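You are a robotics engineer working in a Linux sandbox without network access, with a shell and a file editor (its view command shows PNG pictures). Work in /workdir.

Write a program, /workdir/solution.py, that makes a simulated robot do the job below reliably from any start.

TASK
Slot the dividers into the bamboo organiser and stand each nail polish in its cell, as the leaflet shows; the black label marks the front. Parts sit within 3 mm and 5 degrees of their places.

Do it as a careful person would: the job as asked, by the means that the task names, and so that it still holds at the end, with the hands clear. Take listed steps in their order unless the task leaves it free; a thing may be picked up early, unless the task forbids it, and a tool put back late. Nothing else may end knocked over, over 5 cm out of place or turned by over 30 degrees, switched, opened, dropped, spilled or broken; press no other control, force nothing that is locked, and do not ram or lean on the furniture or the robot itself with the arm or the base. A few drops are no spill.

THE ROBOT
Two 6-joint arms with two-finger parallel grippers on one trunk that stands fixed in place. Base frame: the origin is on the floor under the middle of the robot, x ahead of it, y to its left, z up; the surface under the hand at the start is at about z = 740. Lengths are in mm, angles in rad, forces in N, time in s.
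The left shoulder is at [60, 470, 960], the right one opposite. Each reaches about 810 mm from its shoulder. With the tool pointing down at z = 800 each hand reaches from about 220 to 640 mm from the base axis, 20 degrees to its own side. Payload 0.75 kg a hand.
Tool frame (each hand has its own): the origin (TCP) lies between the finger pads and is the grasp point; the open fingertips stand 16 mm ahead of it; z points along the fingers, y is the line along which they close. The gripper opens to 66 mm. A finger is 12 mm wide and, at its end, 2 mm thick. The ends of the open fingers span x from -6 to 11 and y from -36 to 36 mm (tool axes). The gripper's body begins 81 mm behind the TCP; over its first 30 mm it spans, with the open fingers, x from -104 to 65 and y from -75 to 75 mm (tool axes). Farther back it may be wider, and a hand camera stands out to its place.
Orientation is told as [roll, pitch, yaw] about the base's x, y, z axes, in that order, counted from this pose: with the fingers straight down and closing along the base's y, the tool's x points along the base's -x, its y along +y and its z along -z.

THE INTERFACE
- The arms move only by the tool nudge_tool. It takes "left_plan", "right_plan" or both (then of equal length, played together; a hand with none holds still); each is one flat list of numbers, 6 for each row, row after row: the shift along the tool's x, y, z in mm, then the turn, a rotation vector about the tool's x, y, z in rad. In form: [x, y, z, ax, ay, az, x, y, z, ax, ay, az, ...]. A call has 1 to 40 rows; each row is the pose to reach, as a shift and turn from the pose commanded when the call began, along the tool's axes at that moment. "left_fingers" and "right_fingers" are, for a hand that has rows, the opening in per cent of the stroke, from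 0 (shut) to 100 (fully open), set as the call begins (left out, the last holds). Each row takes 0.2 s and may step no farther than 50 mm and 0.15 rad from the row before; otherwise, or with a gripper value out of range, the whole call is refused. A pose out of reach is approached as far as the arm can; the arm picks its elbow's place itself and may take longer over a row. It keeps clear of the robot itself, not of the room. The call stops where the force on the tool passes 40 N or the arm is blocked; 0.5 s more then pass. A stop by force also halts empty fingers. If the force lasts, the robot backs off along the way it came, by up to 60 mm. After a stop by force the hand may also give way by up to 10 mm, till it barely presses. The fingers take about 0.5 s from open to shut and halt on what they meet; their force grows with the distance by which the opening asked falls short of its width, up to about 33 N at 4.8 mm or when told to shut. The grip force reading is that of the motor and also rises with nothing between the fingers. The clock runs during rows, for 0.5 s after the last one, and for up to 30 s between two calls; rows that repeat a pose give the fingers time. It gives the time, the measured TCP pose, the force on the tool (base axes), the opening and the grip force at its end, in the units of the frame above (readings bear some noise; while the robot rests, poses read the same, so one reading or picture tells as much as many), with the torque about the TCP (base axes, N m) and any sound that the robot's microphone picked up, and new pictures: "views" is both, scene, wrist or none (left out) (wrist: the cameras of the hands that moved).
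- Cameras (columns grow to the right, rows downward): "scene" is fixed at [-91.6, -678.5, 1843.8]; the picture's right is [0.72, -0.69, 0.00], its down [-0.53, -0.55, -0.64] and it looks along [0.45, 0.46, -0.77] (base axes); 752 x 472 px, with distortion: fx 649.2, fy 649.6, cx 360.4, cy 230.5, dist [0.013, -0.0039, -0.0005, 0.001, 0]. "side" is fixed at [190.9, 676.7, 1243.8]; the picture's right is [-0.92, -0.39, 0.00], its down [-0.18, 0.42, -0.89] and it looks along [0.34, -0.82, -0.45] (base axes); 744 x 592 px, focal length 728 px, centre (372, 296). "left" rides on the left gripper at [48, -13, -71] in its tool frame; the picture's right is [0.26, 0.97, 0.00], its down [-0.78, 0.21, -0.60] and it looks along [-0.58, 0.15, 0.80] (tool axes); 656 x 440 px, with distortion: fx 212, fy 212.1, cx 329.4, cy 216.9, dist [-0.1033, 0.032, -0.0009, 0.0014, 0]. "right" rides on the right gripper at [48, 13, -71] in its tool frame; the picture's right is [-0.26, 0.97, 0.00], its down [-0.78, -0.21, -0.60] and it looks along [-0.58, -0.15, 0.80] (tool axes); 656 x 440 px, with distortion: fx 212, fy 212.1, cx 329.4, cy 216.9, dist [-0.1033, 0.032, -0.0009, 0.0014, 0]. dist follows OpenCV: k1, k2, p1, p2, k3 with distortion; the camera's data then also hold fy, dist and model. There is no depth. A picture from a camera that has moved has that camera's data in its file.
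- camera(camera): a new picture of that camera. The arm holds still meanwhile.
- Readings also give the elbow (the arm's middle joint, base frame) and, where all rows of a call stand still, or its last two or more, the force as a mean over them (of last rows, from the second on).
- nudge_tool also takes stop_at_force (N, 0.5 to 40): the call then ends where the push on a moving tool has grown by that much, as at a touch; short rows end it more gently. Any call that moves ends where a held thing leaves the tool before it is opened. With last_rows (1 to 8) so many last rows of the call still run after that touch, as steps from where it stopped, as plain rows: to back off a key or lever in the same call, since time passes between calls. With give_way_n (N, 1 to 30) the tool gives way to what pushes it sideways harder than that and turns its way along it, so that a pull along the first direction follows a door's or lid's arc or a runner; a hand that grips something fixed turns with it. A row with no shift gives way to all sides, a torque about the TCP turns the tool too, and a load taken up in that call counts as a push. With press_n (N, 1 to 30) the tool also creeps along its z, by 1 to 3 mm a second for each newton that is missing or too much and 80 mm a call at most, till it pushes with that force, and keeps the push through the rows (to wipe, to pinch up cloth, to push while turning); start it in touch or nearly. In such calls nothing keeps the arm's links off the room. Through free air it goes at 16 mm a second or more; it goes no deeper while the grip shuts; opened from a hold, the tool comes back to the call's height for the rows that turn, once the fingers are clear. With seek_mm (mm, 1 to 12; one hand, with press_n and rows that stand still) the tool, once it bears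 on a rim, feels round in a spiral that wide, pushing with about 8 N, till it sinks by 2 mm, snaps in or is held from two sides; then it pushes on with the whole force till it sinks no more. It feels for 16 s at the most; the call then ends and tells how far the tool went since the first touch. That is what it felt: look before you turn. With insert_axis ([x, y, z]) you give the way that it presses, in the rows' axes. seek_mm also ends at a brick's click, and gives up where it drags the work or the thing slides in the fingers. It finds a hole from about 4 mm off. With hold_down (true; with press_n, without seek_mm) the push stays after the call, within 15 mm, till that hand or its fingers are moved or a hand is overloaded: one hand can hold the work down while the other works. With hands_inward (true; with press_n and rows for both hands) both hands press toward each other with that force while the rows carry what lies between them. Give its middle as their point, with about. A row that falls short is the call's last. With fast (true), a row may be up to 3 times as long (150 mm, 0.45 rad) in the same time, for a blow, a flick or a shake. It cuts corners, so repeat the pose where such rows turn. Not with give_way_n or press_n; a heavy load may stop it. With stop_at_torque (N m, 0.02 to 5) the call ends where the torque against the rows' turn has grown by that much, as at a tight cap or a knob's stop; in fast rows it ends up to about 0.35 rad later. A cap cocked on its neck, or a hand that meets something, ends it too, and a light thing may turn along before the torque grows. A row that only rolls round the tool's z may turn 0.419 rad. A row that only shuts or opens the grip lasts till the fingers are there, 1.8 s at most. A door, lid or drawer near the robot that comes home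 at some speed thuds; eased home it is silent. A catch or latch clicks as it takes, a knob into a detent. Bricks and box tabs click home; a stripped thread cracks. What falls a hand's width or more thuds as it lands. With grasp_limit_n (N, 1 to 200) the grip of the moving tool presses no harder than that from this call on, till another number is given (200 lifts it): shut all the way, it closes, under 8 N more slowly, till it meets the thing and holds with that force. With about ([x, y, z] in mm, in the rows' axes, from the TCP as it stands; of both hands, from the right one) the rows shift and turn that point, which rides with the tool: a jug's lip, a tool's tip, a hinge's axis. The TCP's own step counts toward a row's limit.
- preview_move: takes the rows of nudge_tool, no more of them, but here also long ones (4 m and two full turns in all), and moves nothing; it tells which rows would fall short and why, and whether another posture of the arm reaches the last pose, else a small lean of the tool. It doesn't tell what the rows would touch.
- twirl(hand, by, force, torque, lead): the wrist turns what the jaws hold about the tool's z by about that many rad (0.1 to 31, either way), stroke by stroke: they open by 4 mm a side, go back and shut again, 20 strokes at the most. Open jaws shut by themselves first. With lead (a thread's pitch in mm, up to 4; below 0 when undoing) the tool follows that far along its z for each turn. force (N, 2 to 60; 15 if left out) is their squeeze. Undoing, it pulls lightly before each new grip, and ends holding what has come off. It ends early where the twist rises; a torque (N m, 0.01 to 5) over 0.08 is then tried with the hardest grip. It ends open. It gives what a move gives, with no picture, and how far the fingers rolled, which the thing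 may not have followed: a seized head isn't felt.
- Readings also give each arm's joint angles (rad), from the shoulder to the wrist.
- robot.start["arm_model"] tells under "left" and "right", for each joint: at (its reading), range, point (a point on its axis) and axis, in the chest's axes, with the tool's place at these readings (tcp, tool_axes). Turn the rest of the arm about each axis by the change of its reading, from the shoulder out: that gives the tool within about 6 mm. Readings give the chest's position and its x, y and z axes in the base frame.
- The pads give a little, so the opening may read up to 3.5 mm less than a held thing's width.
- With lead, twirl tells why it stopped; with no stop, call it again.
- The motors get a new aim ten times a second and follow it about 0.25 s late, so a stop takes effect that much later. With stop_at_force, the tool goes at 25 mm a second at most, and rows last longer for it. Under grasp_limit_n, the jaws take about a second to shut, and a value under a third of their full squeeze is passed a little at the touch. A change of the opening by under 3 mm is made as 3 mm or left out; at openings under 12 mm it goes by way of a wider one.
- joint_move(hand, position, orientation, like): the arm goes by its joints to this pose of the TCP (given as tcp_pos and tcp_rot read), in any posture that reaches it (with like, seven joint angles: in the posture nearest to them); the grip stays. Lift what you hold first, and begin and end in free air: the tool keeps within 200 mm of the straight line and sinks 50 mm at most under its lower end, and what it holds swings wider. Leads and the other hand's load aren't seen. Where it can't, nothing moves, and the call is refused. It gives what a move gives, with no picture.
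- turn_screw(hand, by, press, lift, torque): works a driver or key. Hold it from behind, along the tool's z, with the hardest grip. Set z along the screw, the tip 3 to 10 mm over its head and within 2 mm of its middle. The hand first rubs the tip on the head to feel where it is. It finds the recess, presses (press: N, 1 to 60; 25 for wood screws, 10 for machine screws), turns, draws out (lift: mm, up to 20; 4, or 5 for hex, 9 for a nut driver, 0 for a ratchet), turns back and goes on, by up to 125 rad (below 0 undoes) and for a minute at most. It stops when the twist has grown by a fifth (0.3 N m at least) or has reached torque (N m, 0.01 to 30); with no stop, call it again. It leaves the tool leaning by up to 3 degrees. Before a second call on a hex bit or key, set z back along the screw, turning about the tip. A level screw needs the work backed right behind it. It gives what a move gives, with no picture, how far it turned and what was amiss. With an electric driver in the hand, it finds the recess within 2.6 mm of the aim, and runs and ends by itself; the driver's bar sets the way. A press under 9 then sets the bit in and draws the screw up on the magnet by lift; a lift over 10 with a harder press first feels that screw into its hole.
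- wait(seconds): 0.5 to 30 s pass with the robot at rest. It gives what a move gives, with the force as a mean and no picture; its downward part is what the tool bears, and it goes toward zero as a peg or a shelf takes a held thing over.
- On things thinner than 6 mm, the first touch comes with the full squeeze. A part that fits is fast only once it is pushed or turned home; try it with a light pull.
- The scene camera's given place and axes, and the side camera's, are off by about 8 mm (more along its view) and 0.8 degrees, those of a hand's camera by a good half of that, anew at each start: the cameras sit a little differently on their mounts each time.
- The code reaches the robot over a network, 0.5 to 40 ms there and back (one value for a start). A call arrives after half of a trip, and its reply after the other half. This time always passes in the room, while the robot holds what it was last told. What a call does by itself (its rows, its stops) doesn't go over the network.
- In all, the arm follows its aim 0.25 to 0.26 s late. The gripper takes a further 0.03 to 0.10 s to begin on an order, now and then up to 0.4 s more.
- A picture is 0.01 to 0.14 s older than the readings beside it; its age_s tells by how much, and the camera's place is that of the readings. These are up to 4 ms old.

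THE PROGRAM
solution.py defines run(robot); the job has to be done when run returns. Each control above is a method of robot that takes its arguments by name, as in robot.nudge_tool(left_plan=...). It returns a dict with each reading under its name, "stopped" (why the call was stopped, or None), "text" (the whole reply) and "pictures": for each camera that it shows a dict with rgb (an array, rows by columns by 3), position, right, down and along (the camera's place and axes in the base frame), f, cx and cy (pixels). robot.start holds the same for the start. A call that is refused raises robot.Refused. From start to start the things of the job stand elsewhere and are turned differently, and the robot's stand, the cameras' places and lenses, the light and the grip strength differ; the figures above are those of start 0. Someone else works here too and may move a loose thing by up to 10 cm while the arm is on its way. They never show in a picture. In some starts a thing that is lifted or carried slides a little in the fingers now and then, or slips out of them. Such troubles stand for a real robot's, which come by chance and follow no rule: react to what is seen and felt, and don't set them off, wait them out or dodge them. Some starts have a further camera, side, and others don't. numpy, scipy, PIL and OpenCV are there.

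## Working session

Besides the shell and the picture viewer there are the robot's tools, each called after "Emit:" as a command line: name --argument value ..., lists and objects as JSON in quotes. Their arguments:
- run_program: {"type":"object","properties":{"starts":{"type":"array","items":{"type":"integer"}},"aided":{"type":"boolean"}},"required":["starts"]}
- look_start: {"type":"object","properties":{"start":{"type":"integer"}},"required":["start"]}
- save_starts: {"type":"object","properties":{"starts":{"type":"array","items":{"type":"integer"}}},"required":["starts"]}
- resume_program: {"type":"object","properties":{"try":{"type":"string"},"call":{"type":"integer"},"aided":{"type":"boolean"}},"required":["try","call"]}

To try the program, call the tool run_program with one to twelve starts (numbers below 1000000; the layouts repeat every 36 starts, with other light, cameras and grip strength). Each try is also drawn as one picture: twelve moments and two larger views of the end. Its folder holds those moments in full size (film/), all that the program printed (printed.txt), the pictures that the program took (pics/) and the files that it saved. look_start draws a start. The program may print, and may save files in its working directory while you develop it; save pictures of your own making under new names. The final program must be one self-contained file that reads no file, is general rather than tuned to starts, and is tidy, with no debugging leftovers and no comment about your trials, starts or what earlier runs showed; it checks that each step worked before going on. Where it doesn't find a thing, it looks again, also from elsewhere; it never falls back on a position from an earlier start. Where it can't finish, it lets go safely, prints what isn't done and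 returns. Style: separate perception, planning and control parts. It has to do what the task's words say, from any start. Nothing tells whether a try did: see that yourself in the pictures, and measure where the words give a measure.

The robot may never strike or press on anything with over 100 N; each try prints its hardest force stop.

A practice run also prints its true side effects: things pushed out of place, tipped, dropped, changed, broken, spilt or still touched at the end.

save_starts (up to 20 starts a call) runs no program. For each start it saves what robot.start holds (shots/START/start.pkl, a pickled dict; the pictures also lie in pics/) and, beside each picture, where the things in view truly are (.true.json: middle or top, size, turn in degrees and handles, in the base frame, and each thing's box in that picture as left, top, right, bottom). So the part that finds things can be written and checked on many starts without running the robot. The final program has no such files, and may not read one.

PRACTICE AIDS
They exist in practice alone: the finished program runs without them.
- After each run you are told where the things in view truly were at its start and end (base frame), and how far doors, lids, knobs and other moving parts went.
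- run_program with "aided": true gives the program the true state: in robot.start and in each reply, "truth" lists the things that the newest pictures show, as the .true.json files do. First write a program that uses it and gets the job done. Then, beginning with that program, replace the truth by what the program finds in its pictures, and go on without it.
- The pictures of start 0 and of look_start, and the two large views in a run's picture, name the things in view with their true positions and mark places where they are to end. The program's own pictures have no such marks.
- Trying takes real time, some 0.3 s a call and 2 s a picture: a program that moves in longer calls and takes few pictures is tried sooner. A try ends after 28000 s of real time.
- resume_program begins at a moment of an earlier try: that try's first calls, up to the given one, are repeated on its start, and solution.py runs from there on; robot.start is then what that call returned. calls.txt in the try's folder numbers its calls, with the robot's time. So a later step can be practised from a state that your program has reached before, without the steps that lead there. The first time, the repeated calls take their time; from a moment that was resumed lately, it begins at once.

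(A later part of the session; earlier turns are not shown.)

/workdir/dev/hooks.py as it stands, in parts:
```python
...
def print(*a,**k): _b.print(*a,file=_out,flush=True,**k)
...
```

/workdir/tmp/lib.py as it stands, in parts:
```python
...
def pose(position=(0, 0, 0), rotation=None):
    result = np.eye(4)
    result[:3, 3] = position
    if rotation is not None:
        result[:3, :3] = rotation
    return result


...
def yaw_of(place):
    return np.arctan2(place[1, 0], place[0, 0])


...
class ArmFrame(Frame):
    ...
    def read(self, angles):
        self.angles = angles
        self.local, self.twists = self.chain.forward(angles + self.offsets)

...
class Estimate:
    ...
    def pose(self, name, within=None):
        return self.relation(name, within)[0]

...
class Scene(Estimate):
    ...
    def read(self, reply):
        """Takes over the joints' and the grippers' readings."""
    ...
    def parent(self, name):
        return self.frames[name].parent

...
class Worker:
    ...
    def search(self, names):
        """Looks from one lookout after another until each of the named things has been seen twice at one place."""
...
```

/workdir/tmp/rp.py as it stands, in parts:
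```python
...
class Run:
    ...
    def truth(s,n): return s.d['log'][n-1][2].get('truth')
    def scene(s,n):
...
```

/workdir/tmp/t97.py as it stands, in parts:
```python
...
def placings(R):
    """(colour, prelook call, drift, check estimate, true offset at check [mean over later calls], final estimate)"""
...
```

Emit:
run_program --starts '[199,222,203,207,208,209,210,211,212,213,214,215]' --aided true

```text
start 199: the program ran to its end; ended at 767 s after 456 calls; force stops 0; side effects: none; picture: runs/051_start199/film.png
truly, at the start (base frame, mm): long divider middle [558.0, 338.0, 765.0], turned -2.0 degrees; long divider middle [557.0, 272.0, 765.0], turned -2.0 degrees; long divider middle [555.0, 206.0, 765.0], turned -2.0 degrees; short divider middle [559.0, 371.0, 765.0], turned -2.0 degrees; short divider middle [558.0, 305.0, 765.0], turned -2.0 degrees; short divider middle [556.0, 239.0, 765.0], turned -2.0 degrees; short divider middle [554.0, 173.0, 765.0], turned -2.0 degrees; nail polish bottle middle [592.0, -337.0, 784.0], turned -90.0 degrees; nail polish bottle middle [528.0, -263.0, 784.0], turned -90.0 degrees; nail polish bottle middle [464.0, -337.0, 784.0], turned -90.0 degrees; nail polish bottle middle [656.0, -263.0, 784.0], turned -90.0 degrees; nail polish bottle middle [464.0, -263.0, 784.0], turned -90.0 degrees; nail polish bottle middle [528.0, -337.0, 784.0], turned -90.0 degrees; nail polish bottle middle [592.0, -263.0, 784.0], turned -90.0 degrees; bamboo organiser middle [540.0, -40.0, 763.0], turned -90.0 degrees; divider tray middle [557.0, 272.0, 749.0], turned -92.0 degrees
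truly, at the end (base frame, mm): long divider middle [485.0, -35.0, 766.0], turned -90.0 degrees; long divider middle [536.0, -35.0, 766.0], turned -90.0 degrees; long divider middle [587.0, -35.0, 766.0], turned -90.0 degrees; short divider middle [536.0, -112.0, 766.0], turned 0.0 degrees; short divider middle [536.0, -60.0, 766.0], turned 0.0 degrees; short divider middle [536.0, -9.0, 766.0], turned 0.0 degrees; short divider middle [536.0, 42.0, 766.0], turned 0.0 degrees; nail polish bottle middle [612.0, 67.0, 785.0], turned -94.0 degrees; nail polish bottle middle [613.0, 17.0, 785.0], turned -90.0 degrees; nail polish bottle middle [612.0, -35.0, 785.0], turned -90.0 degrees; nail polish bottle middle [613.0, -85.0, 785.0], turned -90.0 degrees; nail polish bottle middle [613.0, -138.0, 785.0], turned -90.0 degrees; nail polish bottle middle [511.0, 17.0, 785.0], turned -86.0 degrees; nail polish bottle middle [511.0, -85.0, 785.0], turned -91.0 degrees; white tray middle [560.0, -300.0, 745.0], turned -90.0 degrees; divider tray middle [557.0, 272.0, 749.0], turned -92.0 degrees
calls 456 looks 164 real 912 cpu 59

start 222: the program ran to its end; ended at 757 s after 456 calls; force stops 0; side effects: none; picture: runs/051_start222/film.png
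truly, at the start (base frame, mm): long divider middle [565.0, 332.0, 765.0], turned -2.0 degrees; long divider middle [563.0, 266.0, 765.0], turned -2.0 degrees; long divider middle [561.0, 200.0, 765.0], turned -2.0 degrees; short divider middle [566.0, 365.0, 765.0], turned -2.0 degrees; short divider middle [564.0, 299.0, 765.0], turned -2.0 degrees; short divider middle [562.0, 233.0, 765.0], turned -2.0 degrees; short divider middle [560.0, 167.0, 765.0], turned -2.0 degrees; nail polish bottle middle [592.0, -337.0, 784.0], turned -90.0 degrees; nail polish bottle middle [528.0, -263.0, 784.0], turned -90.0 degrees; nail polish bottle middle [464.0, -337.0, 784.0], turned -90.0 degrees; nail polish bottle middle [656.0, -263.0, 784.0], turned -90.0 degrees; nail polish bottle middle [464.0, -263.0, 784.0], turned -90.0 degrees; nail polish bottle middle [528.0, -337.0, 784.0], turned -90.0 degrees; nail polish bottle middle [592.0, -263.0, 784.0], turned -90.0 degrees; divider tray middle [563.0, 266.0, 749.0], turned -92.0 degrees; bamboo organiser middle [540.0, -40.0, 763.0], turned -90.0 degrees
truly, at the end (base frame, mm): long divider middle [485.0, -37.0, 766.0], turned -90.0 degrees; long divider middle [536.0, -37.0, 766.0], turned -90.0 degrees; long divider middle [587.0, -36.0, 766.0], turned -90.0 degrees; short divider middle [536.0, -114.0, 766.0], turned 0.0 degrees; short divider middle [537.0, -62.0, 766.0], turned 0.0 degrees; short divider middle [536.0, -11.0, 766.0], turned 0.0 degrees; short divider middle [535.0, 40.0, 766.0], turned 0.0 degrees; nail polish bottle middle [611.0, 64.0, 785.0], turned -90.0 degrees; nail polish bottle middle [612.0, 15.0, 785.0], turned -90.0 degrees; nail polish bottle middle [613.0, -37.0, 785.0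], turned -90.0 degrees; nail polish bottle middle [614.0, -87.0, 785.0], turned -90.0 degrees; nail polish bottle middle [613.0, -139.0, 785.0], turned -91.0 degrees; nail polish bottle middle [510.0, 15.0, 785.0], turned -91.0 degrees; nail polish bottle middle [510.0, -87.0, 785.0], turned -90.0 degrees; white tray middle [560.0, -300.0, 745.0], turned -90.0 degrees; divider tray middle [563.0, 266.0, 749.0], turned -92.0 degrees
calls 456 looks 160 real 913 cpu 62

start 203: the program ran to its end; ended at 866 s after 521 calls; force stops 0; side effects: none; picture: runs/051_start203/film.png
truly, at the start (base frame, mm): long divider middle [601.0, 337.0, 765.0], turned 3.0 degrees; long divider middle [604.0, 271.0, 765.0], turned 3.0 degrees; long divider middle [607.0, 205.0, 765.0], turned 3.0 degrees; short divider middle [599.0, 370.0, 765.0], turned 3.0 degrees; short divider middle [603.0, 304.0, 765.0], turned 3.0 degrees; short divider middle [606.0, 238.0, 765.0], turned 3.0 degrees; short divider middle [609.0, 173.0, 765.0], turned 3.0 degrees; nail polish bottle middle [642.0, -337.0, 784.0], turned -90.0 degrees; nail polish bottle middle [578.0, -263.0, 784.0], turned -90.0 degrees; nail polish bottle middle [514.0, -337.0, 784.0], turned -90.0 degrees; nail polish bottle middle [706.0, -263.0, 784.0], turned -90.0 degrees; nail polish bottle middle [514.0, -263.0, 784.0], turned -90.0 degrees; nail polish bottle middle [578.0, -337.0, 784.0], turned -90.0 degrees; nail polish bottle middle [642.0, -263.0, 784.0], turned -90.0 degrees
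truly, at the end (base frame, mm): long divider middle [534.0, -38.0, 766.0], turned -90.0 degrees; long divider middle [585.0, -38.0, 766.0], turned -90.0 degrees; long divider middle [636.0, -38.0, 766.0], turned -90.0 degrees; short divider middle [585.0, -115.0, 766.0], turned 0.0 degrees; short divider middle [586.0, -63.0, 766.0], turned 0.0 degrees; short divider middle [585.0, -13.0, 766.0], turned 0.0 degrees; short divider middle [585.0, 38.0, 766.0], turned 0.0 degrees; nail polish bottle middle [661.0, 63.0, 785.0], turned -87.0 degrees; nail polish bottle middle [661.0, 14.0, 785.0], turned -89.0 degrees; nail polish bottle middle [661.0, -38.0, 785.0], turned -89.0 degrees; nail polish bottle middle [660.0, -88.0, 785.0], turned -87.0 degrees; nail polish bottle middle [662.0, -139.0, 785.0], turned -90.0 degrees; nail polish bottle middle [558.0, 13.0, 785.0], turned -89.0 degrees; nail polish bottle middle [560.0, -89.0, 785.0], turned -92.0 degrees; divider tray middle [604.0, 271.0, 749.0], turned -87.0 degrees; white tray middle [610.0, -300.0, 745.0], turned -90.0 degrees
[278] TROUBLE the red bottle is not in the middle of its cell
[367] TROUBLE the green bottle slipped out of the fingers
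calls 521 looks 178 real 1015 cpu 63

start 207: the program ran to its end; ended at 794 s after 474 calls; force stops 0; side effects: none; picture: runs/051_start207/film.png
truly, at the start (base frame, mm): long divider middle [566.0, 373.0, 765.0], turned 2.0 degrees; long divider middle [568.0, 307.0, 765.0], turned 2.0 degrees; long divider middle [571.0, 241.0, 765.0], turned 2.0 degrees; short divider middle [564.0, 406.0, 765.0], turned 2.0 degrees; short divider middle [567.0, 340.0, 765.0], turned 2.0 degrees; short divider middle [570.0, 274.0, 765.0], turned 2.0 degrees; short divider middle [572.0, 208.0, 765.0], turned 2.0 degrees; nail polish bottle middle [592.0, -287.0, 784.0], turned -90.0 degrees; nail polish bottle middle [528.0, -213.0, 784.0], turned -90.0 degrees; nail polish bottle middle [464.0, -287.0, 784.0], turned -90.0 degrees; nail polish bottle middle [656.0, -213.0, 784.0], turned -90.0 degrees; nail polish bottle middle [464.0, -213.0, 784.0], turned -90.0 degrees; nail polish bottle middle [528.0, -287.0, 784.0], turned -90.0 degrees; nail polish bottle middle [592.0, -213.0, 784.0], turned -90.0 degrees; divider tray middle [568.0, 307.0, 749.0], turned -88.0 degrees; bamboo organiser middle [540.0, 10.0, 763.0], turned -90.0 degrees
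truly, at the end (base frame, mm): long divider middle [483.0, 8.0, 766.0], turned -90.0 degrees; long divider middle [534.0, 8.0, 766.0], turned -90.0 degrees; long divider middle [585.0, 8.0, 766.0], turned -90.0 degrees; short divider middle [535.0, -69.0, 766.0], turned 0.0 degrees; short divider middle [535.0, -17.0, 766.0], turned 0.0 degrees; short divider middle [534.0, 34.0, 766.0], turned 0.0 degrees; short divider middle [533.0, 84.0, 766.0], turned 0.0 degrees; nail polish bottle middle [611.0, 109.0, 785.0], turned -89.0 degrees; nail polish bottle middle [609.0, 59.0, 785.0], turned -89.0 degrees; nail polish bottle middle [610.0, 9.0, 785.0], turned -89.0 degrees; nail polish bottle middle [610.0, -42.0, 785.0], turned -90.0 degrees; nail polish bottle middle [610.0, -94.0, 785.0], turned -90.0 degrees; nail polish bottle middle [508.0, 60.0, 785.0], turned -90.0 degrees; nail polish bottle middle [509.0, -43.0, 785.0], turned -90.0 degrees; divider tray middle [568.0, 308.0, 749.0], turned -88.0 degrees; white tray middle [560.0, -250.0, 745.0], turned -90.0 degrees
calls 474 looks 164 real 954 cpu 67

start 208: the program ran to its end; ended at 776 s after 450 calls; force stops 0; side effects: none; picture: runs/051_start208/film.png
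truly, at the start (base frame, mm): long divider middle [613.0, 370.0, 765.0], turned -4.0 degrees; long divider middle [609.0, 304.0, 765.0], turned -4.0 degrees; long divider middle [605.0, 238.0, 765.0], turned -4.0 degrees; short divider middle [616.0, 402.0, 765.0], turned -4.0 degrees; short divider middle [611.0, 337.0, 765.0], turned -4.0 degrees; short divider middle [607.0, 271.0, 765.0], turned -4.0 degrees; short divider middle [603.0, 205.0, 765.0], turned -4.0 degrees; nail polish bottle middle [642.0, -287.0, 784.0], turned -90.0 degrees; nail polish bottle middle [578.0, -213.0, 784.0], turned -90.0 degrees; nail polish bottle middle [514.0, -287.0, 784.0], turned -90.0 degrees; nail polish bottle middle [706.0, -213.0, 784.0], turned -90.0 degrees; nail polish bottle middle [514.0, -213.0, 784.0], turned -90.0 degrees; nail polish bottle middle [578.0, -287.0, 784.0], turned -90.0 degrees; nail polish bottle middle [642.0, -213.0, 784.0], turned -90.0 degrees; divider tray middle [609.0, 304.0, 749.0], turned -94.0 degrees; bamboo organiser middle [590.0, 10.0, 763.0], turned -90.0 degrees
truly, at the end (base frame, mm): long divider middle [535.0, 8.0, 766.0], turned -90.0 degrees; long divider middle [586.0, 8.0, 766.0], turned -90.0 degrees; long divider middle [638.0, 8.0, 766.0], turned -90.0 degrees; short divider middle [586.0, -69.0, 766.0], turned 0.0 degrees; short divider middle [586.0, -17.0, 766.0], turned 0.0 degrees; short divider middle [586.0, 33.0, 766.0], turned 0.0 degrees; short divider middle [586.0, 85.0, 766.0], turned 0.0 degrees; nail polish bottle middle [662.0, 111.0, 785.0], turned -90.0 degrees; nail polish bottle middle [662.0, 59.0, 785.0], turned -90.0 degrees; nail polish bottle middle [664.0, 8.0, 785.0], turned -90.0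 degrees; nail polish bottle middle [662.0, -42.0, 785.0], turned -90.0 degrees; nail polish bottle middle [663.0, -93.0, 785.0], turned -90.0 degrees; nail polish bottle middle [562.0, 59.0, 785.0], turned -90.0 degrees; nail polish bottle middle [561.0, -43.0, 785.0], turned -90.0 degrees; divider tray middle [609.0, 304.0, 749.0], turned -94.0 degrees; white tray middle [610.0, -250.0, 745.0], turned -90.0 degrees
calls 450 looks 164 real 930 cpu 74

start 209: the program ran to its end; ended at 771 s after 460 calls; force stops 0; side effects: none; picture: runs/051_start209/film.png
truly, at the start (base frame, mm): long divider middle [565.0, 321.0, 765.0], turned 0.0 degrees; long divider middle [565.0, 255.0, 765.0], turned 0.0 degrees; long divider middle [565.0, 189.0, 765.0], turned 0.0 degrees; short divider middle [565.0, 354.0, 765.0], turned 0.0 degrees; short divider middle [565.0, 288.0, 765.0], turned 0.0 degrees; short divider middle [565.0, 222.0, 765.0], turned 0.0 degrees; short divider middle [565.0, 156.0, 765.0], turned 0.0 degrees; nail polish bottle middle [592.0, -337.0, 784.0], turned -90.0 degrees; nail polish bottle middle [528.0, -263.0, 784.0], turned -90.0 degrees; nail polish bottle middle [464.0, -337.0, 784.0], turned -90.0 degrees; nail polish bottle middle [656.0, -263.0, 784.0], turned -90.0 degrees; nail polish bottle middle [464.0, -263.0, 784.0], turned -90.0 degrees; nail polish bottle middle [528.0, -337.0, 784.0], turned -90.0 degrees; nail polish bottle middle [592.0, -263.0, 784.0], turned -90.0 degrees; bamboo organiser middle [540.0, -40.0, 763.0], turned -90.0 degrees; white tray middle [560.0, -300.0, 745.0], turned -90.0 degrees
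truly, at the end (base frame, mm): long divider middle [485.0, -40.0, 766.0], turned -90.0 degrees; long divider middle [536.0, -40.0, 766.0], turned -90.0 degrees; long divider middle [587.0, -40.0, 766.0], turned -90.0 degrees; short divider middle [537.0, -117.0, 766.0], turned 0.0 degrees; short divider middle [536.0, -65.0, 766.0], turned 0.0 degrees; short divider middle [537.0, -15.0, 766.0], turned 0.0 degrees; short divider middle [536.0, 37.0, 766.0], turned 0.0 degrees; nail polish bottle middle [613.0, 61.0, 785.0], turned -91.0 degrees; nail polish bottle middle [613.0, 11.0, 785.0], turned -90.0 degrees; nail polish bottle middle [613.0, -40.0, 785.0], turned -90.0 degrees; nail polish bottle middle [613.0, -90.0, 785.0], turned -86.0 degrees; nail polish bottle middle [614.0, -142.0, 785.0], turned -87.0 degrees; nail polish bottle middle [511.0, 11.0, 785.0], turned -95.0 degrees; nail polish bottle middle [512.0, -90.0, 785.0], turned -91.0 degrees; white tray middle [560.0, -300.0, 745.0], turned -90.0 degrees; divider tray middle [565.0, 255.0, 749.0], turned -90.0 degrees
calls 460 looks 166 real 957 cpu 62

start 210: the program ran to its end; ended at 846 s after 505 calls; force stops 0; side effects: none; picture: runs/051_start210/film.png
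truly, at the start (base frame, mm): long divider middle [567.0, 423.0, 765.0], turned -5.0 degrees; long divider middle [562.0, 357.0, 765.0], turned -5.0 degrees; long divider middle [556.0, 292.0, 765.0], turned -5.0 degrees; short divider middle [570.0, 456.0, 765.0], turned -5.0 degrees; short divider middle [564.0, 390.0, 765.0], turned -5.0 degrees; short divider middle [559.0, 325.0, 765.0], turned -5.0 degrees; short divider middle [553.0, 259.0, 765.0], turned -5.0 degrees; nail polish bottle middle [592.0, -237.0, 784.0], turned -90.0 degrees; nail polish bottle middle [528.0, -163.0, 784.0], turned -90.0 degrees; nail polish bottle middle [464.0, -237.0, 784.0], turned -90.0 degrees; nail polish bottle middle [656.0, -163.0, 784.0], turned -90.0 degrees; nail polish bottle middle [464.0, -163.0, 784.0], turned -90.0 degrees; nail polish bottle middle [528.0, -237.0, 784.0], turned -90.0 degrees; nail polish bottle middle [592.0, -163.0, 784.0], turned -90.0 degrees; divider tray middle [562.0, 357.0, 749.0], turned -95.0 degrees; bamboo organiser middle [540.0, 60.0, 763.0], turned -90.0 degrees
truly, at the end (base frame, mm): long divider middle [484.0, 61.0, 766.0], turned -90.0 degrees; long divider middle [535.0, 61.0, 766.0], turned -90.0 degrees; long divider middle [586.0, 61.0, 766.0], turned -90.0 degrees; short divider middle [535.0, -16.0, 766.0], turned 0.0 degrees; short divider middle [535.0, 36.0, 766.0], turned 0.0 degrees; short divider middle [535.0, 86.0, 766.0], turned 0.0 degrees; short divider middle [534.0, 138.0, 766.0], turned 0.0 degrees; nail polish bottle middle [611.0, 163.0, 785.0], turned -94.0 degrees; nail polish bottle middle [611.0, 113.0, 785.0], turned -89.0 degrees; nail polish bottle middle [612.0, 61.0, 785.0], turned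 -90.0 degrees; nail polish bottle middle [611.0, 10.0, 785.0], turned -89.0 degrees; nail polish bottle middle [611.0, -40.0, 785.0], turned -89.0 degrees; nail polish bottle middle [509.0, 113.0, 785.0], turned -82.0 degrees; nail polish bottle middle [509.0, 10.0, 785.0], turned -87.0 degrees; divider tray middle [562.0, 358.0, 749.0], turned -95.0 degrees; white tray middle [560.0, -200.0, 745.0], turned -90.0 degrees
[363] TROUBLE the green bottle is not in the middle of its cell
[426] TROUBLE the pink bottle slipped out of the fingers
calls 505 looks 178 real 1038 cpu 76

start 211: the program ran to its end; ended at 794 s after 475 calls; force stops 0; side effects: none; picture: runs/051_start211/film.png
truly, at the start (base frame, mm): long divider middle [569.0, 244.0, 765.0], turned -3.0 degrees; long divider middle [565.0, 178.0, 765.0], turned -3.0 degrees; long divider middle [561.0, 113.0, 765.0], turned -3.0 degrees; short divider middle [570.0, 277.0, 765.0], turned -3.0 degrees; short divider middle [567.0, 211.0, 765.0], turned -3.0 degrees; short divider middle [563.0, 145.0, 765.0], turned -3.0 degrees; short divider middle [559.0, 80.0, 765.0], turned -3.0 degrees; nail polish bottle middle [592.0, -437.0, 784.0], turned -90.0 degrees; nail polish bottle middle [528.0, -363.0, 784.0], turned -90.0 degrees; nail polish bottle middle [464.0, -437.0, 784.0], turned -90.0 degrees; nail polish bottle middle [656.0, -363.0, 784.0], turned -90.0 degrees; nail polish bottle middle [464.0, -363.0, 784.0], turned -90.0 degrees; nail polish bottle middle [528.0, -437.0, 784.0], turned -90.0 degrees; nail polish bottle middle [592.0, -363.0, 784.0], turned -90.0 degrees; divider tray middle [565.0, 178.0, 749.0], turned -93.0 degrees; bamboo organiser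 middle [540.0, -140.0, 763.0], turned -90.0 degrees
truly, at the end (base frame, mm): long divider middle [485.0, -142.0, 766.0], turned -89.0 degrees; long divider middle [536.0, -141.0, 766.0], turned -89.0 degrees; long divider middle [587.0, -140.0, 766.0], turned -89.0 degrees; short divider middle [537.0, -217.0, 766.0], turned 1.0 degrees; short divider middle [536.0, -166.0, 766.0], turned 1.0 degrees; short divider middle [536.0, -115.0, 766.0], turned 1.0 degrees; short divider middle [535.0, -64.0, 766.0], turned 1.0 degrees; nail polish bottle middle [611.0, -39.0, 785.0], turned -88.0 degrees; nail polish bottle middle [612.0, -89.0, 785.0], turned -93.0 degrees; nail polish bottle middle [612.0, -141.0, 785.0], turned -90.0 degrees; nail polish bottle middle [614.0, -191.0, 785.0], turned -90.0 degrees; nail polish bottle middle [613.0, -242.0, 785.0], turned -89.0 degrees; nail polish bottle middle [511.0, -90.0, 785.0], turned -89.0 degrees; nail polish bottle middle [512.0, -191.0, 785.0], turned -86.0 degrees; white tray middle [560.0, -400.0, 745.0], turned -90.0 degrees; divider tray middle [565.0, 179.0, 749.0], turned -93.0 degrees
calls 475 looks 180 real 950 cpu 70

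start 212: the program ran to its end; ended at 771 s after 469 calls; force stops 0; side effects: none; picture: runs/051_start212/film.png
truly, at the start (base frame, mm): long divider middle [559.0, 348.0, 765.0], turned 1.0 degrees; long divider middle [560.0, 283.0, 765.0], turned 1.0 degrees; long divider middle [562.0, 217.0, 765.0], turned 1.0 degrees; short divider middle [558.0, 381.0, 765.0], turned 1.0 degrees; short divider middle [559.0, 316.0, 765.0], turned 1.0 degrees; short divider middle [561.0, 250.0, 765.0], turned 1.0 degrees; short divider middle [562.0, 184.0, 765.0], turned 1.0 degrees; nail polish bottle middle [592.0, -337.0, 784.0], turned -90.0 degrees; nail polish bottle middle [528.0, -263.0, 784.0], turned -90.0 degrees; nail polish bottle middle [464.0, -337.0, 784.0], turned -90.0 degrees; nail polish bottle middle [656.0, -263.0, 784.0], turned -90.0 degrees; nail polish bottle middle [464.0, -263.0, 784.0], turned -90.0 degrees; nail polish bottle middle [528.0, -337.0, 784.0], turned -90.0 degrees; nail polish bottle middle [592.0, -263.0, 784.0], turned -90.0 degrees; bamboo organiser middle [540.0, -40.0, 763.0], turned -90.0 degrees; divider tray middle [560.0, 283.0, 749.0], turned -89.0 degrees
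truly, at the end (base frame, mm): long divider middle [485.0, -40.0, 766.0], turned -90.0 degrees; long divider middle [536.0, -40.0, 766.0], turned -90.0 degrees; long divider middle [587.0, -40.0, 766.0], turned -90.0 degrees; short divider middle [535.0, -116.0, 766.0], turned 0.0 degrees; short divider middle [536.0, -65.0, 766.0], turned 0.0 degrees; short divider middle [535.0, -14.0, 766.0], turned 0.0 degrees; short divider middle [536.0, 37.0, 766.0], turned 0.0 degrees; nail polish bottle middle [611.0, 62.0, 785.0], turned -89.0 degrees; nail polish bottle middle [612.0, 11.0, 785.0], turned -89.0 degrees; nail polish bottle middle [613.0, -40.0, 785.0], turned -89.0 degrees; nail polish bottle middle [611.0, -91.0, 785.0], turned -90.0 degrees; nail polish bottle middle [612.0, -141.0, 785.0], turned -85.0 degrees; nail polish bottle middle [511.0, 11.0, 785.0], turned -89.0 degrees; nail polish bottle middle [510.0, -91.0, 785.0], turned -89.0 degrees; divider tray middle [560.0, 284.0, 749.0], turned -89.0 degrees; white tray middle [560.0, -300.0, 745.0], turned -90.0 degrees
calls 469 looks 164 real 945 cpu 62

start 213: the program ran to its end; ended at 755 s after 444 calls; force stops 0; side effects: none; picture: runs/051_start213/film.png
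truly, at the start (base frame, mm): long divider middle [564.0, 386.0, 765.0], turned 1.0 degrees; long divider middle [564.0, 320.0, 765.0], turned 1.0 degrees; long divider middle [565.0, 254.0, 765.0], turned 1.0 degrees; short divider middle [564.0, 419.0, 765.0], turned 1.0 degrees; short divider middle [564.0, 353.0, 765.0], turned 1.0 degrees; short divider middle [565.0, 287.0, 765.0], turned 1.0 degrees; short divider middle [565.0, 221.0, 765.0], turned 1.0 degrees; nail polish bottle middle [592.0, -287.0, 784.0], turned -90.0 degrees; nail polish bottle middle [528.0, -213.0, 784.0], turned -90.0 degrees; nail polish bottle middle [464.0, -287.0, 784.0], turned -90.0 degrees; nail polish bottle middle [656.0, -213.0, 784.0], turned -90.0 degrees; nail polish bottle middle [464.0, -213.0, 784.0], turned -90.0 degrees; nail polish bottle middle [528.0, -287.0, 784.0], turned -90.0 degrees; nail polish bottle middle [592.0, -213.0, 784.0], turned -90.0 degrees; bamboo organiser middle [540.0, 10.0, 763.0], turned -90.0 degrees; white tray middle [560.0, -250.0, 745.0], turned -90.0 degrees
truly, at the end (base frame, mm): long divider middle [486.0, 6.0, 766.0], turned -90.0 degrees; long divider middle [536.0, 6.0, 766.0], turned -90.0 degrees; long divider middle [587.0, 7.0, 766.0], turned -90.0 degrees; short divider middle [537.0, -70.0, 766.0], turned 0.0 degrees; short divider middle [537.0, -19.0, 766.0], turned 0.0 degrees; short divider middle [536.0, 32.0, 766.0], turned 1.0 degrees; short divider middle [536.0, 83.0, 766.0], turned 0.0 degrees; nail polish bottle middle [612.0, 108.0, 785.0], turned -90.0 degrees; nail polish bottle middle [613.0, 58.0, 785.0], turned -90.0 degrees; nail polish bottle middle [613.0, 7.0, 785.0], turned -91.0 degrees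; nail polish bottle middle [613.0, -44.0, 785.0], turned -90.0 degrees; nail polish bottle middle [613.0, -95.0, 785.0], turned -91.0 degrees; nail polish bottle middle [511.0, 58.0, 785.0], turned -90.0 degrees; nail polish bottle middle [512.0, -44.0, 785.0], turned -90.0 degrees; divider tray middle [564.0, 321.0, 749.0], turned -90.0 degrees; white tray middle [560.0, -250.0, 745.0], turned -90.0 degrees
calls 444 looks 162 real 904 cpu 65

start 214: the program ran to its end; ended at 745 s after 450 calls; force stops 0; side effects: none; picture: runs/051_start214/film.png
truly, at the start (base frame, mm): long divider middle [565.0, 347.0, 765.0], turned 1.0 degrees; long divider middle [566.0, 281.0, 765.0], turned 1.0 degrees; long divider middle [567.0, 215.0, 765.0], turned 1.0 degrees; short divider middle [565.0, 380.0, 765.0], turned 1.0 degrees; short divider middle [566.0, 314.0, 765.0], turned 1.0 degrees; short divider middle [567.0, 248.0, 765.0], turned 1.0 degrees; short divider middle [567.0, 182.0, 765.0], turned 1.0 degrees; nail polish bottle middle [592.0, -337.0, 784.0], turned -90.0 degrees; nail polish bottle middle [528.0, -263.0, 784.0], turned -90.0 degrees; nail polish bottle middle [464.0, -337.0, 784.0], turned -90.0 degrees; nail polish bottle middle [656.0, -263.0, 784.0], turned -90.0 degrees; nail polish bottle middle [464.0, -263.0, 784.0], turned -90.0 degrees; nail polish bottle middle [528.0, -337.0, 784.0], turned -90.0 degrees; nail polish bottle middle [592.0, -263.0, 784.0], turned -90.0 degrees; bamboo organiser middle [540.0, -40.0, 763.0], turned -90.0 degrees; divider tray middle [566.0, 281.0, 749.0], turned -89.0 degrees
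truly, at the end (base frame, mm): long divider middle [485.0, -36.0, 766.0], turned -90.0 degrees; long divider middle [536.0, -36.0, 766.0], turned -90.0 degrees; long divider middle [587.0, -36.0, 766.0], turned -90.0 degrees; short divider middle [536.0, -112.0, 766.0], turned 0.0 degrees; short divider middle [536.0, -62.0, 766.0], turned 0.0 degrees; short divider middle [536.0, -10.0, 766.0], turned 0.0 degrees; short divider middle [536.0, 41.0, 766.0], turned 0.0 degrees; nail polish bottle middle [611.0, 66.0, 785.0], turned -90.0 degrees; nail polish bottle middle [611.0, 16.0, 785.0], turned -90.0 degrees; nail polish bottle middle [613.0, -35.0, 785.0], turned -90.0 degrees; nail polish bottle middle [613.0, -86.0, 785.0], turned -90.0 degrees; nail polish bottle middle [613.0, -137.0, 785.0], turned -91.0 degrees; nail polish bottle middle [511.0, 15.0, 785.0], turned -91.0 degrees; nail polish bottle middle [510.0, -86.0, 785.0], turned -90.0 degrees; white tray middle [560.0, -300.0, 745.0], turned -90.0 degrees; divider tray middle [566.0, 281.0, 749.0], turned -89.0 degrees
calls 450 looks 162 real 916 cpu 55

start 215: the program ran to its end; ended at 773 s after 450 calls; force stops 0; side effects: none; picture: runs/051_start215/film.png
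truly, at the start (base frame, mm): long divider middle [549.0, 425.0, 765.0], turned 2.0 degrees; long divider middle [551.0, 359.0, 765.0], turned 2.0 degrees; long divider middle [552.0, 293.0, 765.0], turned 2.0 degrees; short divider middle [548.0, 458.0, 765.0], turned 2.0 degrees; short divider middle [550.0, 392.0, 765.0], turned 2.0 degrees; short divider middle [551.0, 326.0, 765.0], turned 2.0 degrees; short divider middle [553.0, 260.0, 765.0], turned 2.0 degrees; nail polish bottle middle [592.0, -237.0, 784.0], turned -90.0 degrees; nail polish bottle middle [528.0, -163.0, 784.0], turned -90.0 degrees; nail polish bottle middle [464.0, -237.0, 784.0], turned -90.0 degrees; nail polish bottle middle [656.0, -163.0, 784.0], turned -90.0 degrees; nail polish bottle middle [464.0, -163.0, 784.0], turned -90.0 degrees; nail polish bottle middle [528.0, -237.0, 784.0], turned -90.0 degrees; nail polish bottle middle [592.0, -163.0, 784.0], turned -90.0 degrees; bamboo organiser middle [540.0, 60.0, 763.0], turned -90.0 degrees; white tray middle [560.0, -200.0, 745.0], turned -90.0 degrees
truly, at the end (base frame, mm): long divider middle [484.0, 60.0, 766.0], turned -90.0 degrees; long divider middle [535.0, 61.0, 766.0], turned -90.0 degrees; long divider middle [586.0, 61.0, 766.0], turned -90.0 degrees; short divider middle [535.0, -16.0, 766.0], turned 0.0 degrees; short divider middle [535.0, 35.0, 766.0], turned 0.0 degrees; short divider middle [535.0, 86.0, 766.0], turned 0.0 degrees; short divider middle [534.0, 138.0, 766.0], turned 0.0 degrees; nail polish bottle middle [611.0, 163.0, 785.0], turned -91.0 degrees; nail polish bottle middle [611.0, 113.0, 785.0], turned -90.0 degrees; nail polish bottle middle [611.0, 61.0, 785.0], turned -93.0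 degrees; nail polish bottle middle [611.0, 10.0, 785.0], turned -91.0 degrees; nail polish bottle middle [611.0, -41.0, 785.0], turned -91.0 degrees; nail polish bottle middle [510.0, 113.0, 785.0], turned -90.0 degrees; nail polish bottle middle [510.0, 11.0, 785.0], turned -90.0 degrees; divider tray middle [550.0, 360.0, 749.0], turned -88.0 degrees; white tray middle [560.0, -200.0, 745.0], turned -90.0 degrees
calls 450 looks 166 real 962 cpu 79
```

```bash
cd /workdir/tmp && python t97.py 051 | tail -22; grep -n "TURNING_COSTS\|^TURNS" ../src/6*.py | head; python - <<'E'
from t97 import *
A=[]
for d in sorted(glob.glob('/workdir/runs/051_*')):
    R=Run(d.split('/')[-1]); log=R.d['log']; s=''
    for c,looks,drift,e,true in placings(R):
        p0=np.array(log[looks[0]-2][2]['right_tcp_pos'])
        b=lambda n:min([t for t in R.truth(n) if 'bottle' in t['name']],key=lambda t:np.linalg.norm(np.array(t['centre'])-p0))
        h=[m for m in R.order if m<looks[0]][-1]; k=(looks[0]-h-5)//3+1
        org=[t for t in R.truth(looks[0]) if 'organiser' in t['name']][0]
        y=[(b(n)['yaw']-org['yaw']) for n in (h,looks[0],looks[1]+1)]
        s+=' %s%d z%d y%d,%d,%d'%(c[0],k,b(looks[0])['centre'][2]-785,*y); A.append((k,b(looks[0])['centre'][2]-785))
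    print(d[-3:],s)
print(np.mean(A,0))
E
```

```text
214  r(-0.9 -0.2|-1.8 -0.2) o(-1.1 -0.0|-1.2 0.1) y(1.3 0.5|0.4 0.7) g(0.4 -0.0|0.2 -0.1) b(1.0 0.4|0.8 0.3) p(0.5 -0.3|0.3 0.1) p(-0.4 0.7|-0.6 0.5)
215  r(0.2 1.2|0.1 -0.1) o(-0.4 1.2|0.3 0.8) y(-0.5 -0.7|-0.3 -0.4) g(0.2 0.1|-0.1 0.6) b(-0.2 -0.1|-0.8 0.4) p(0.7 1.2|1.1 1.3) p(0.7 0.4|-0.3 1.0)
222  r(-0.9 -1.2|-1.0 -1.2) o(-0.2 0.7|-0.4 0.8) y(0.8 -0.8|0.5 0.2) g(1.2 0.2|1.2 0.6) b(0.8 -0.2|0.1 -0.4) p(-0.8 0.5|-1.0 1.2) p(-0.3 1.2|-0.4 0.8)
pred [0.22, 0.3] [0.48, 0.51]
check [0.15, 0.19] [0.65, 0.65]
true [-0.08, 0.25] [0.73, 0.66]
true-check [-0.23, 0.06] [0.41, 0.46]
check-pred [-0.07, -0.11] [0.43, 0.44]
true-pred [-0.29, -0.04] [0.55, 0.6]
drift [-0.09, -0.23] [0.25, 0.2]
end [-0.07, 0.13] [0.74, 0.74]
end-true [0.02, -0.12] [0.43, 0.58]
end-check [-0.2, -0.04] [0.48, 0.55]
end-fin [0.07, 0.19] [0.5, 0.54]
[1.51 1.54 1.54 1.56 1.73 1.74 1.79 1.98 1.99 2.22]
red [-0.34, -0.23, -0.0, -0.28, 0.14, -0.21] [0.51, 0.57, 0.39, 0.57, 0.48, 0.54]
orange [-0.07, -0.02, -0.09, 0.02, 0.1, 0.21] [0.38, 0.29, 0.32, 0.5, 0.42, 0.52]
yellow [-0.2, 0.27, -0.02, -0.04, -0.0, 0.17] [0.35, 0.5, 0.3, 0.69, 0.27, 0.55]
green [-0.18, 0.22, -0.06, -0.24, 0.16, 0.27] [0.33, 0.43, 0.56, 0.69, 0.54, 0.6]
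blue [-0.4, 0.08, 0.03, -0.2, -0.32, 0.44] [0.44, 0.37, 0.5, 0.58, 0.57, 0.45]
pink [-0.06, 0.17, 0.21, -0.18, 0.3, 0.05] [0.35, 0.28, 0.32, 0.41, 0.45, 0.35]
purple [-0.32, 0.06, 0.09, 0.11, 0.15, 0.38] [0.35, 0.44, 0.49, 0.42, 0.48, 0.43]
../src/60_planning.py:10:TURNS = np.array([flat_pose(0, 0, 0, angle) for angle in np.radians(np.arange(0, 360, 10))])
../src/60_planning.py:11:TURNING_COSTS = 30 * np.minimum(np.abs(wrap(np.radians(np.arange(0, 360, 10)))), 0.5)
../src/60_planning.py:200:            onward = (in_cell + np.roll(TURNING_COSTS, index)).min() if tilt <= TILTS[-1] else np.inf
../src/60_planning.py:232:    costs = TURNING_COSTS + cell_costs(chain, scene.pose("organiser") @ CELLS[colour] @ TURNS @ held, scene.obstacles(colour))
199  r1 z1 y-5,-5,-5 o4 z0 y-1,-1,-1 y2 z0 y-1,0,0 g3 z0 y-1,-1,-1 b2 z0 y-1,-1,-1 p2 z0 y3,3,3 p4 z0 y-1,-1,-1
203  r6 z0 y1,3,3 r1 z0 y3,3,3 o3 z0 y0,0,0 y3 z0 y0,0,0 g3 z0 y3,3,3 b6 z0 y0,0,0 p2 z0 y0,0,0 p3 z0 y-3,-3,-3
207  r5 z0 y1,1,1 o6 z0 y1,1,1 y1 z0 y1,1,1 g1 z0 y0,0,0 b3 z0 y0,0,0 p6 z0 y0,0,0 p2 z0 y0,0,0
208  r2 z0 y0,0,0 o2 z0 y0,0,0 y3 z0 y0,0,0 g1 z0 y0,0,0 b1 z0 y0,0,0 p1 z0 y0,0,0 p6 z0 y0,0,0
209  r2 z1 y0,0,0 o1 z0 y0,0,0 y2 z0 y0,0,0 g3 z0 y4,4,4 b3 z0 y3,3,3 p1 z0 y-5,-5,-5 p6 z0 y0,-1,-1
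210  r1 z0 y-5,-4,-4 o5 z0 y0,0,0 y2 z0 y0,0,0 g6 z0 y0,0,0 g2 z0 y0,0,0 b3 z0 y0,0,0 p1 z0 y8,8,8 p1 z0 y0,2,2
211  r1 z1 y2,2,2 o2 z0 y-2,-4,-4 y3 z0 y-1,-1,-1 g1 z1 y0,0,0 b1 z0 y0,0,0 p2 z0 y0,0,0 p1 z0 y3,3,3
212  r3 z0 y1,1,1 o3 z0 y2,1,1 y6 z0 y2,1,1 g4 z0 y1,1,1 b1 z0 y5,5,5 p4 z0 y1,1,1 p1 z0 y2,1,1
213  r1 z0 y0,0,0 o2 z0 y0,0,0 y1 z0 y-1,-1,-1 g6 z0 y0,0,0 b2 z0 y0,-1,-1 p2 z0 y0,0,0 p1 z0 y0,0,0
214  r1 z0 y0,0,0 o1 z0 y0,0,0 y4 z0 y0,0,0 g3 z0 y0,0,0 b2 z0 y0,-1,-1 p3 z0 y-1,-1,-1 p3 z0 y0,0,0
215  r1 z0 y-1,-1,0 o1 z0 y0,0,0 y5 z0 y-3,-3,-3 g1 z0 y-1,0,0 b2 z0 y-1,-1,-1 p2 z0 y0,0,0 p3 z0 y0,0,0
222  r2 z0 y0,0,0 o3 z0 y-1,-1,-1 y4 z0 y0,0,0 g2 z0 y0,0,0 b4 z0 y-1,-1,-1 p3 z0 y-1,-1,-1 p2 z0 y0,0,0
[2.6  0.05]
```

```bash
cd /workdir/tmp && cat > t104.py <<'E'
from t97 import *
for name,col in (('051_start199','red'),('050_start199','red'),('051_start209','pink'),('051_start212','blue')):
    R=Run(name); log=R.d['log']; txt=open(R.dir+'/dbg.txt').read()
    a=int(re.search(r'\[(\d+)\] t=\d+ take '+col,txt)[1]); b=[p for p in placings(R) if p[0]==col][0][1][-1]
    print(name,col,[l for l in txt.split('\n') if 'grip '+col in l][0]); s=''
    for n in range(a+3,b):
        T=R.truth(n) or []; p0=np.array(log[n-1][2].get('right_tcp_pos',[0,0,0])); B=[t for t in T if 'bottle' in t['name']]
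        if not B or log[n-1][0]=='camera': continue
        t=min(B,key=lambda t:np.linalg.norm(np.array(t['centre'])-p0)); o=[t for t in T if 'organiser' in t['name']]
        s+=' %d:z%d,y%d,t%d,w%.0f'%(n,t['centre'][2]-784,t['yaw'],t['tilt'],log[n-1][2]['right_gripper_width'])
    print(s,'org',[t['yaw'] for t in R.truth(b) if 'organiser' in t['name']])
E
python t104.py; diff ../src/90_job.py src_047/90_job.py | head -70; sed -n 180,228p ../src/60_planning.py
```

```text
051_start199 red       grip red [ 591. -339.  746.] z-axis [-0.  0.  1.] x-axis [ 1. -0.  0.] open 44 width 18 crowd 0 held [-0. -1. 69.] tilt 25
 242:z0,y-90,t0,w44 244:z0,y-90,t0,w44 245:z0,y-90,t0,w44 246:z0,y-90,t0,w17 247:z99,y-105,t1,w17 249:z71,y-105,t0,w17 250:z62,y-105,t0,w17 253:z41,y-105,t1,w17 254:z20,y-105,t1,w17 255:z7,y-105,t0,w17 256:z2,y-105,t0,w17 259:z1,y-105,t0,w32 260:z1,y-105,t0,w32 org [-100.0]
050_start199 red       grip red [ 591. -339.  746.] z-axis [-0.  0.  1.] x-axis [ 1. -0.  0.] open 44 width 18 crowd 0 held [-0. -1. 69.] tilt 25
 250:z0,y-90,t0,w44 252:z0,y-90,t0,w44 253:z0,y-90,t0,w44 254:z0,y-90,t1,w17 255:z100,y-100,t1,w17 257:z69,y-100,t1,w17 258:z60,y-100,t1,w17 261:z42,y-100,t1,w17 262:z22,y-100,t1,w17 263:z16,y-100,t1,w17 264:z6,y-100,t1,w17 267:z1,y-100,t0,w32 268:z1,y-100,t0,w32 org [-100.0]
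051_start209 pink       grip pink [ 524. -341.  744.] z-axis [-0.  0.  1.] x-axis [ 1. -0.  0.] open 44 width 18 crowd 0 held [ 0.  0. 69.] tilt 20
 379:z0,y-90,t0,w44 381:z0,y-90,t0,w44 382:z0,y-90,t0,w44 383:z0,y-90,t0,w17 384:z94,y-105,t0,w17 386:z64,y-105,t1,w17 387:z54,y-105,t0,w17 390:z43,y-105,t0,w17 391:z21,y-105,t0,w17 392:z6,y-105,t0,w17 393:z1,y-105,t0,w17 396:z1,y-105,t0,w32 397:z1,y-105,t0,w32 org [-100.0]
051_start212 blue       grip blue [ 476. -253.  747.] z-axis [ 0. -0.  1.] x-axis [ 1.  0. -0.] open 44 width 18 crowd 0 held [ 0.  0. 69.] tilt 20
 371:z0,y-90,t0,w44 373:z0,y-90,t0,w44 374:z0,y-90,t0,w44 375:z0,y-90,t0,w17 376:z97,y-96,t0,w17 378:z65,y-96,t0,w17 379:z54,y-96,t1,w17 382:z44,y-96,t1,w17 383:z21,y-96,t1,w17 384:z7,y-96,t1,w17 385:z1,y-96,t1,w17 388:z1,y-96,t0,w32 389:z1,y-96,t0,w32 org [-101.0]
8c8
< TOLERANCE, CENTRING, STANDING_PROUD = 2.5, 1.7, 4.0
---
> TOLERANCE, CENTRING = 2.5, 1.7
15d14
<         self.drift = np.zeros(3)
212c211
<     # Bottles. The drift is how far beside its aim a bottle tends to come to stand, in the organiser's frame.
---
>     # Bottles
215c214
<         """Lowers the held bottle into its cell, anew until it touches down in the middle, and lets go."""
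---
>         """Lowers the held bottle into the middle of its cell and lets go."""
222,223c221
<             bottle = shifted(CELLS[colour], Z * height - self.drift) @ turned
<             return scene.pose("organiser") @ bottle @ scene.pose("right tool", colour)
---
>             return scene.pose("organiser") @ CELLS[colour] @ pose(Z * height) @ turned @ scene.pose("right tool", colour)
233c231
<         for heights in [(RIM - 3, 20, 8, -0.7)] + [(14, 7, -0.7)] * 5:
---
>         for heights in [(RIM - 3, 22, 11, 2.5)] + [(16, 9, 2.5)] * 4:
235,236c233,234
<             foot = (scene.pose(colour, "organiser")[:3, 3] + self.drift)[:2]
<             if np.linalg.norm(foot - CELLS[colour][:2, 3]) < 0.9:
---
>             foot = scene.pose(colour, "organiser")[:2, 3]
>             if np.linalg.norm(foot - CELLS[colour][:2, 3]) < 1.1:
238c236
<         scene.put(colour, "organiser", flat_pose(*foot, FLOOR, yaw_of(turned)), spread((2, 2, 0.1), (0.05, 0.05, 0)))
---
>         scene.put(colour, "organiser", flat_pose(*foot, FLOOR, yaw_of(turned)), spread((2, 2, 0.3), (0.5, 0.5, 0)))
242,244c240
<         """Puts a bottle in, and learns from where it is then seen how to aim the next time."""
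<         scene = self.scene
<         if colour in scene.lost:
---
>         if colour in self.scene.lost:
246c242
<         if not scene.held("right") and self.error(colour) < CENTRING and self.check(colour):
---
>         if not self.scene.held("right") and self.error(colour) < 10 and self.check(colour):
250,256c246
<         expected = scene.pose(colour, "organiser")
<         centred = self.check(colour)
<         surprise = (scene.pose(colour, "organiser") - expected)[:3, 3] * (1, 1, 0)
<         if np.linalg.norm(surprise) < 4:
<             self.drift = np.clip(self.drift + 0.3 * surprise, -2, 2)
<         if not centred:
<             scene.loosen(colour, spread(1, (0.5, 0.5, 0)))
---
>         if not self.check(colour):
286,287c276
<         limit = TOLERANCE if names[0] in CELLS else STANDING_PROUD
<         amiss = [name for name in names if name not in seen or self.error(name) > limit]
---
>         amiss = [name for name in names if name not in seen or self.error(name) > TOLERANCE]
328,329c317
<         for kind in ("long", "short"):
<             self.put_all(self.fit_divider, [name for name in SLOTS if DIVIDER_KINDS[name] == kind])
---
>         self.put_all(self.fit_divider, list(SLOTS))

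def cap_grip(tilt, yaw=0.0, cap=Z * CAP_MIDDLE):
    """The tool's pose with the pads on the middle of a bottle's cap."""
    return tool_pose(cap, yaw, tilt) @ pose(-PAD_MIDDLE)


def cell_costs(chain, tools, obstacles):
    """The cost of standing a bottle in its cell with the tool at each of these poses."""
    costs = effort(strain(chain, tools, BOTTLE_LIFT)) + np.where(askew(chain, tools) < 1.2, 6 * askew(chain, tools), np.inf)
    for index in np.flatnonzero(np.isfinite(costs)):
        costs[index] += crowding(Grip(tools[index], BOTTLE_RELEASE, 2 * CAP_RADIUS), obstacles)
    return costs


def standing_grips(chain, place, cell, obstacles):
    """Grips on a standing bottle, with their costs; the best ones let it stand in its cell turned as it is now."""
    for tilt in (*TILTS[2:], 0.9, 1.05, 1.2):
        tools, in_cell = place @ TURNS @ cap_grip(tilt), cell_costs(chain, cell @ TURNS @ cap_grip(tilt), obstacles)
        costs = effort(strain(chain, tools, BOTTLE_LIFT), tilt) + 6 * askew(chain, tools)
        for index, (tool, cost) in enumerate(zip(tools, costs)):
            onward = (in_cell + np.roll(TURNING_COSTS, index)).min() if tilt <= TILTS[-1] else np.inf
            yield cost + min(onward, DETOUR), Grip(tool, BOTTLE_OPENING, 2 * CAP_RADIUS)


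def lying_grips(chain, place):
    """Grips on a fallen bottle's cap, with their costs; the best ones let the hand stand it up and lean it least sideways."""
    cap, axis = apply(place, Z * CAP_MIDDLE), place[:3, 2]
    for half_turns, tilt, roll in itertools.product((0, 1), np.radians(np.arange(-70, 71, 5)), np.linspace(-0.66, 0.66, 7)):
        tool = turn_about(cap, axis, roll) @ cap_grip(tilt, np.arctan2(axis[1], axis[0]) + half_turns * np.pi, cap)
        upright = tilt_of(inverse(place) @ tool)
        if abs(upright) < 2.1:
            cost = effort(strain(chain, tool, BOTTLE_LIFT), tilt / 2) + 6 * askew(chain, tool) + 40 * abs(upright - 0.2)
            cost += 60 * abs(roll) + DETOUR * (not -0.9 < upright < 1.3)
            yield cost, Grip(tool, BOTTLE_OPENING - 14 * abs(roll), 2 * CAP_RADIUS)


def plan_grip(scene, chain, name, failed):
    """The best grip on a part, however it stands or lies, shunning the tool poses that have failed; or None."""
    place, goal, obstacles = scene.pose(name), scene.pose("organiser") @ PARTS[name], scene.obstacles(name)
    if name in SLOTS:
        options = list(face_grips(chain, DIVIDER_KINDS[name], place, facing_away(chain, goal)))
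        if abs(place[2, 1]) > 0.7:
            options += edge_grips(chain, DIVIDER_KINDS[name], place, [rest for _, rest in rim_rests(scene, chain, name)])
    else:
        options = standing_grips(chain, place, goal, obstacles) if scene.is_upright(name) else lying_grips(chain, place)
    floor = min(TABLE + FLOOR + 1, apply(place, scene.shapes[name].surface())[:, 2].min() - 2.5)
    return cheapest(chain, options, obstacles, floor, failed)[1]
```

```bash
cd /workdir/tmp && cat > t105.py <<'E'
from t97 import *
for name,col in (('051_start199','red'),('050_start199','red'),('051_start209','pink'),('051_start212','blue')):
    R=Run(name); log=R.d['log']; txt=open(R.dir+'/dbg.txt').read()
    a=int(re.search(r'\[(\d+)\] t=\d+ take '+col,txt)[1]); b=[p for p in placings(R) if p[0]==col][0][1][0]
    print(name,col)
    for n in [m for m in R.order if a<m<=b]:
        sc=R.scene(n)[0]; T=sc.pose('right tool'); B=sc.pose(col); t=min([t for t in R.truth(n) if 'bottle' in t['name']],key=lambda t:np.linalg.norm(np.array(t['centre'])-B[:3,3]-Z*39))
        print('  ',n,'tool y-axis heading %.1f'%np.degrees(np.arctan2(T[1,1],T[0,1])),'bottle est yaw %.1f'%np.degrees(yaw_of(B)),'true',t['yaw']+90,'org est %.1f'%np.degrees(yaw_of(sc.pose('organiser'))),sc.parent(col))
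E
python t105.py
```

```text
051_start199 red
   241 tool y-axis heading 160.0 bottle est yaw -0.0 true 0.0 org est -10.7 table
   243 tool y-axis heading 160.0 bottle est yaw -0.0 true 0.0 org est -10.7 table
   248 tool y-axis heading 149.1 bottle est yaw -10.7 true -15.0 org est -10.7 right fingers
   251 tool y-axis heading 148.8 bottle est yaw -11.0 true -15.0 org est -10.7 right fingers
   252 tool y-axis heading 148.8 bottle est yaw -11.0 true -15.0 org est -10.7 right fingers
   257 tool y-axis heading 149.1 bottle est yaw -10.7 true -15.0 org est -10.7 organiser
050_start199 red
   249 tool y-axis heading 150.1 bottle est yaw -0.0 true 0.0 org est -9.9 table
   251 tool y-axis heading 150.0 bottle est yaw -0.0 true 0.0 org est -9.9 table
   256 tool y-axis heading 139.9 bottle est yaw -10.1 true -10.0 org est -9.9 right fingers
   259 tool y-axis heading 140.3 bottle est yaw -9.7 true -10.0 org est -9.9 right fingers
   260 tool y-axis heading 140.3 bottle est yaw -9.7 true -10.0 org est -9.9 right fingers
   265 tool y-axis heading 140.2 bottle est yaw -9.9 true -10.0 org est -9.9 organiser
051_start209 pink
   378 tool y-axis heading 140.0 bottle est yaw -0.0 true 0.0 org est -9.9 table
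   380 tool y-axis heading 140.4 bottle est yaw -0.0 true 0.0 org est -9.9 table
   385 tool y-axis heading 129.9 bottle est yaw -10.0 true -15.0 org est -9.9 right fingers
   388 tool y-axis heading 129.7 bottle est yaw -10.2 true -15.0 org est -10.0 right fingers
   389 tool y-axis heading 129.7 bottle est yaw -10.2 true -15.0 org est -10.0 right fingers
   394 tool y-axis heading 129.9 bottle est yaw -10.0 true -15.0 org est -10.0 organiser
051_start212 blue
   370 tool y-axis heading 129.7 bottle est yaw 0.0 true 0.0 org est -9.9 table
   372 tool y-axis heading 129.8 bottle est yaw -0.0 true 0.0 org est -9.9 table
   377 tool y-axis heading 120.1 bottle est yaw -9.8 true -6.0 org est -9.9 right fingers
   380 tool y-axis heading 119.9 bottle est yaw -10.0 true -6.0 org est -9.9 right fingers
   381 tool y-axis heading 119.9 bottle est yaw -10.0 true -6.0 org est -9.9 right fingers
   386 tool y-axis heading 120.3 bottle est yaw -9.9 true -6.0 org est -9.9 organiser
```

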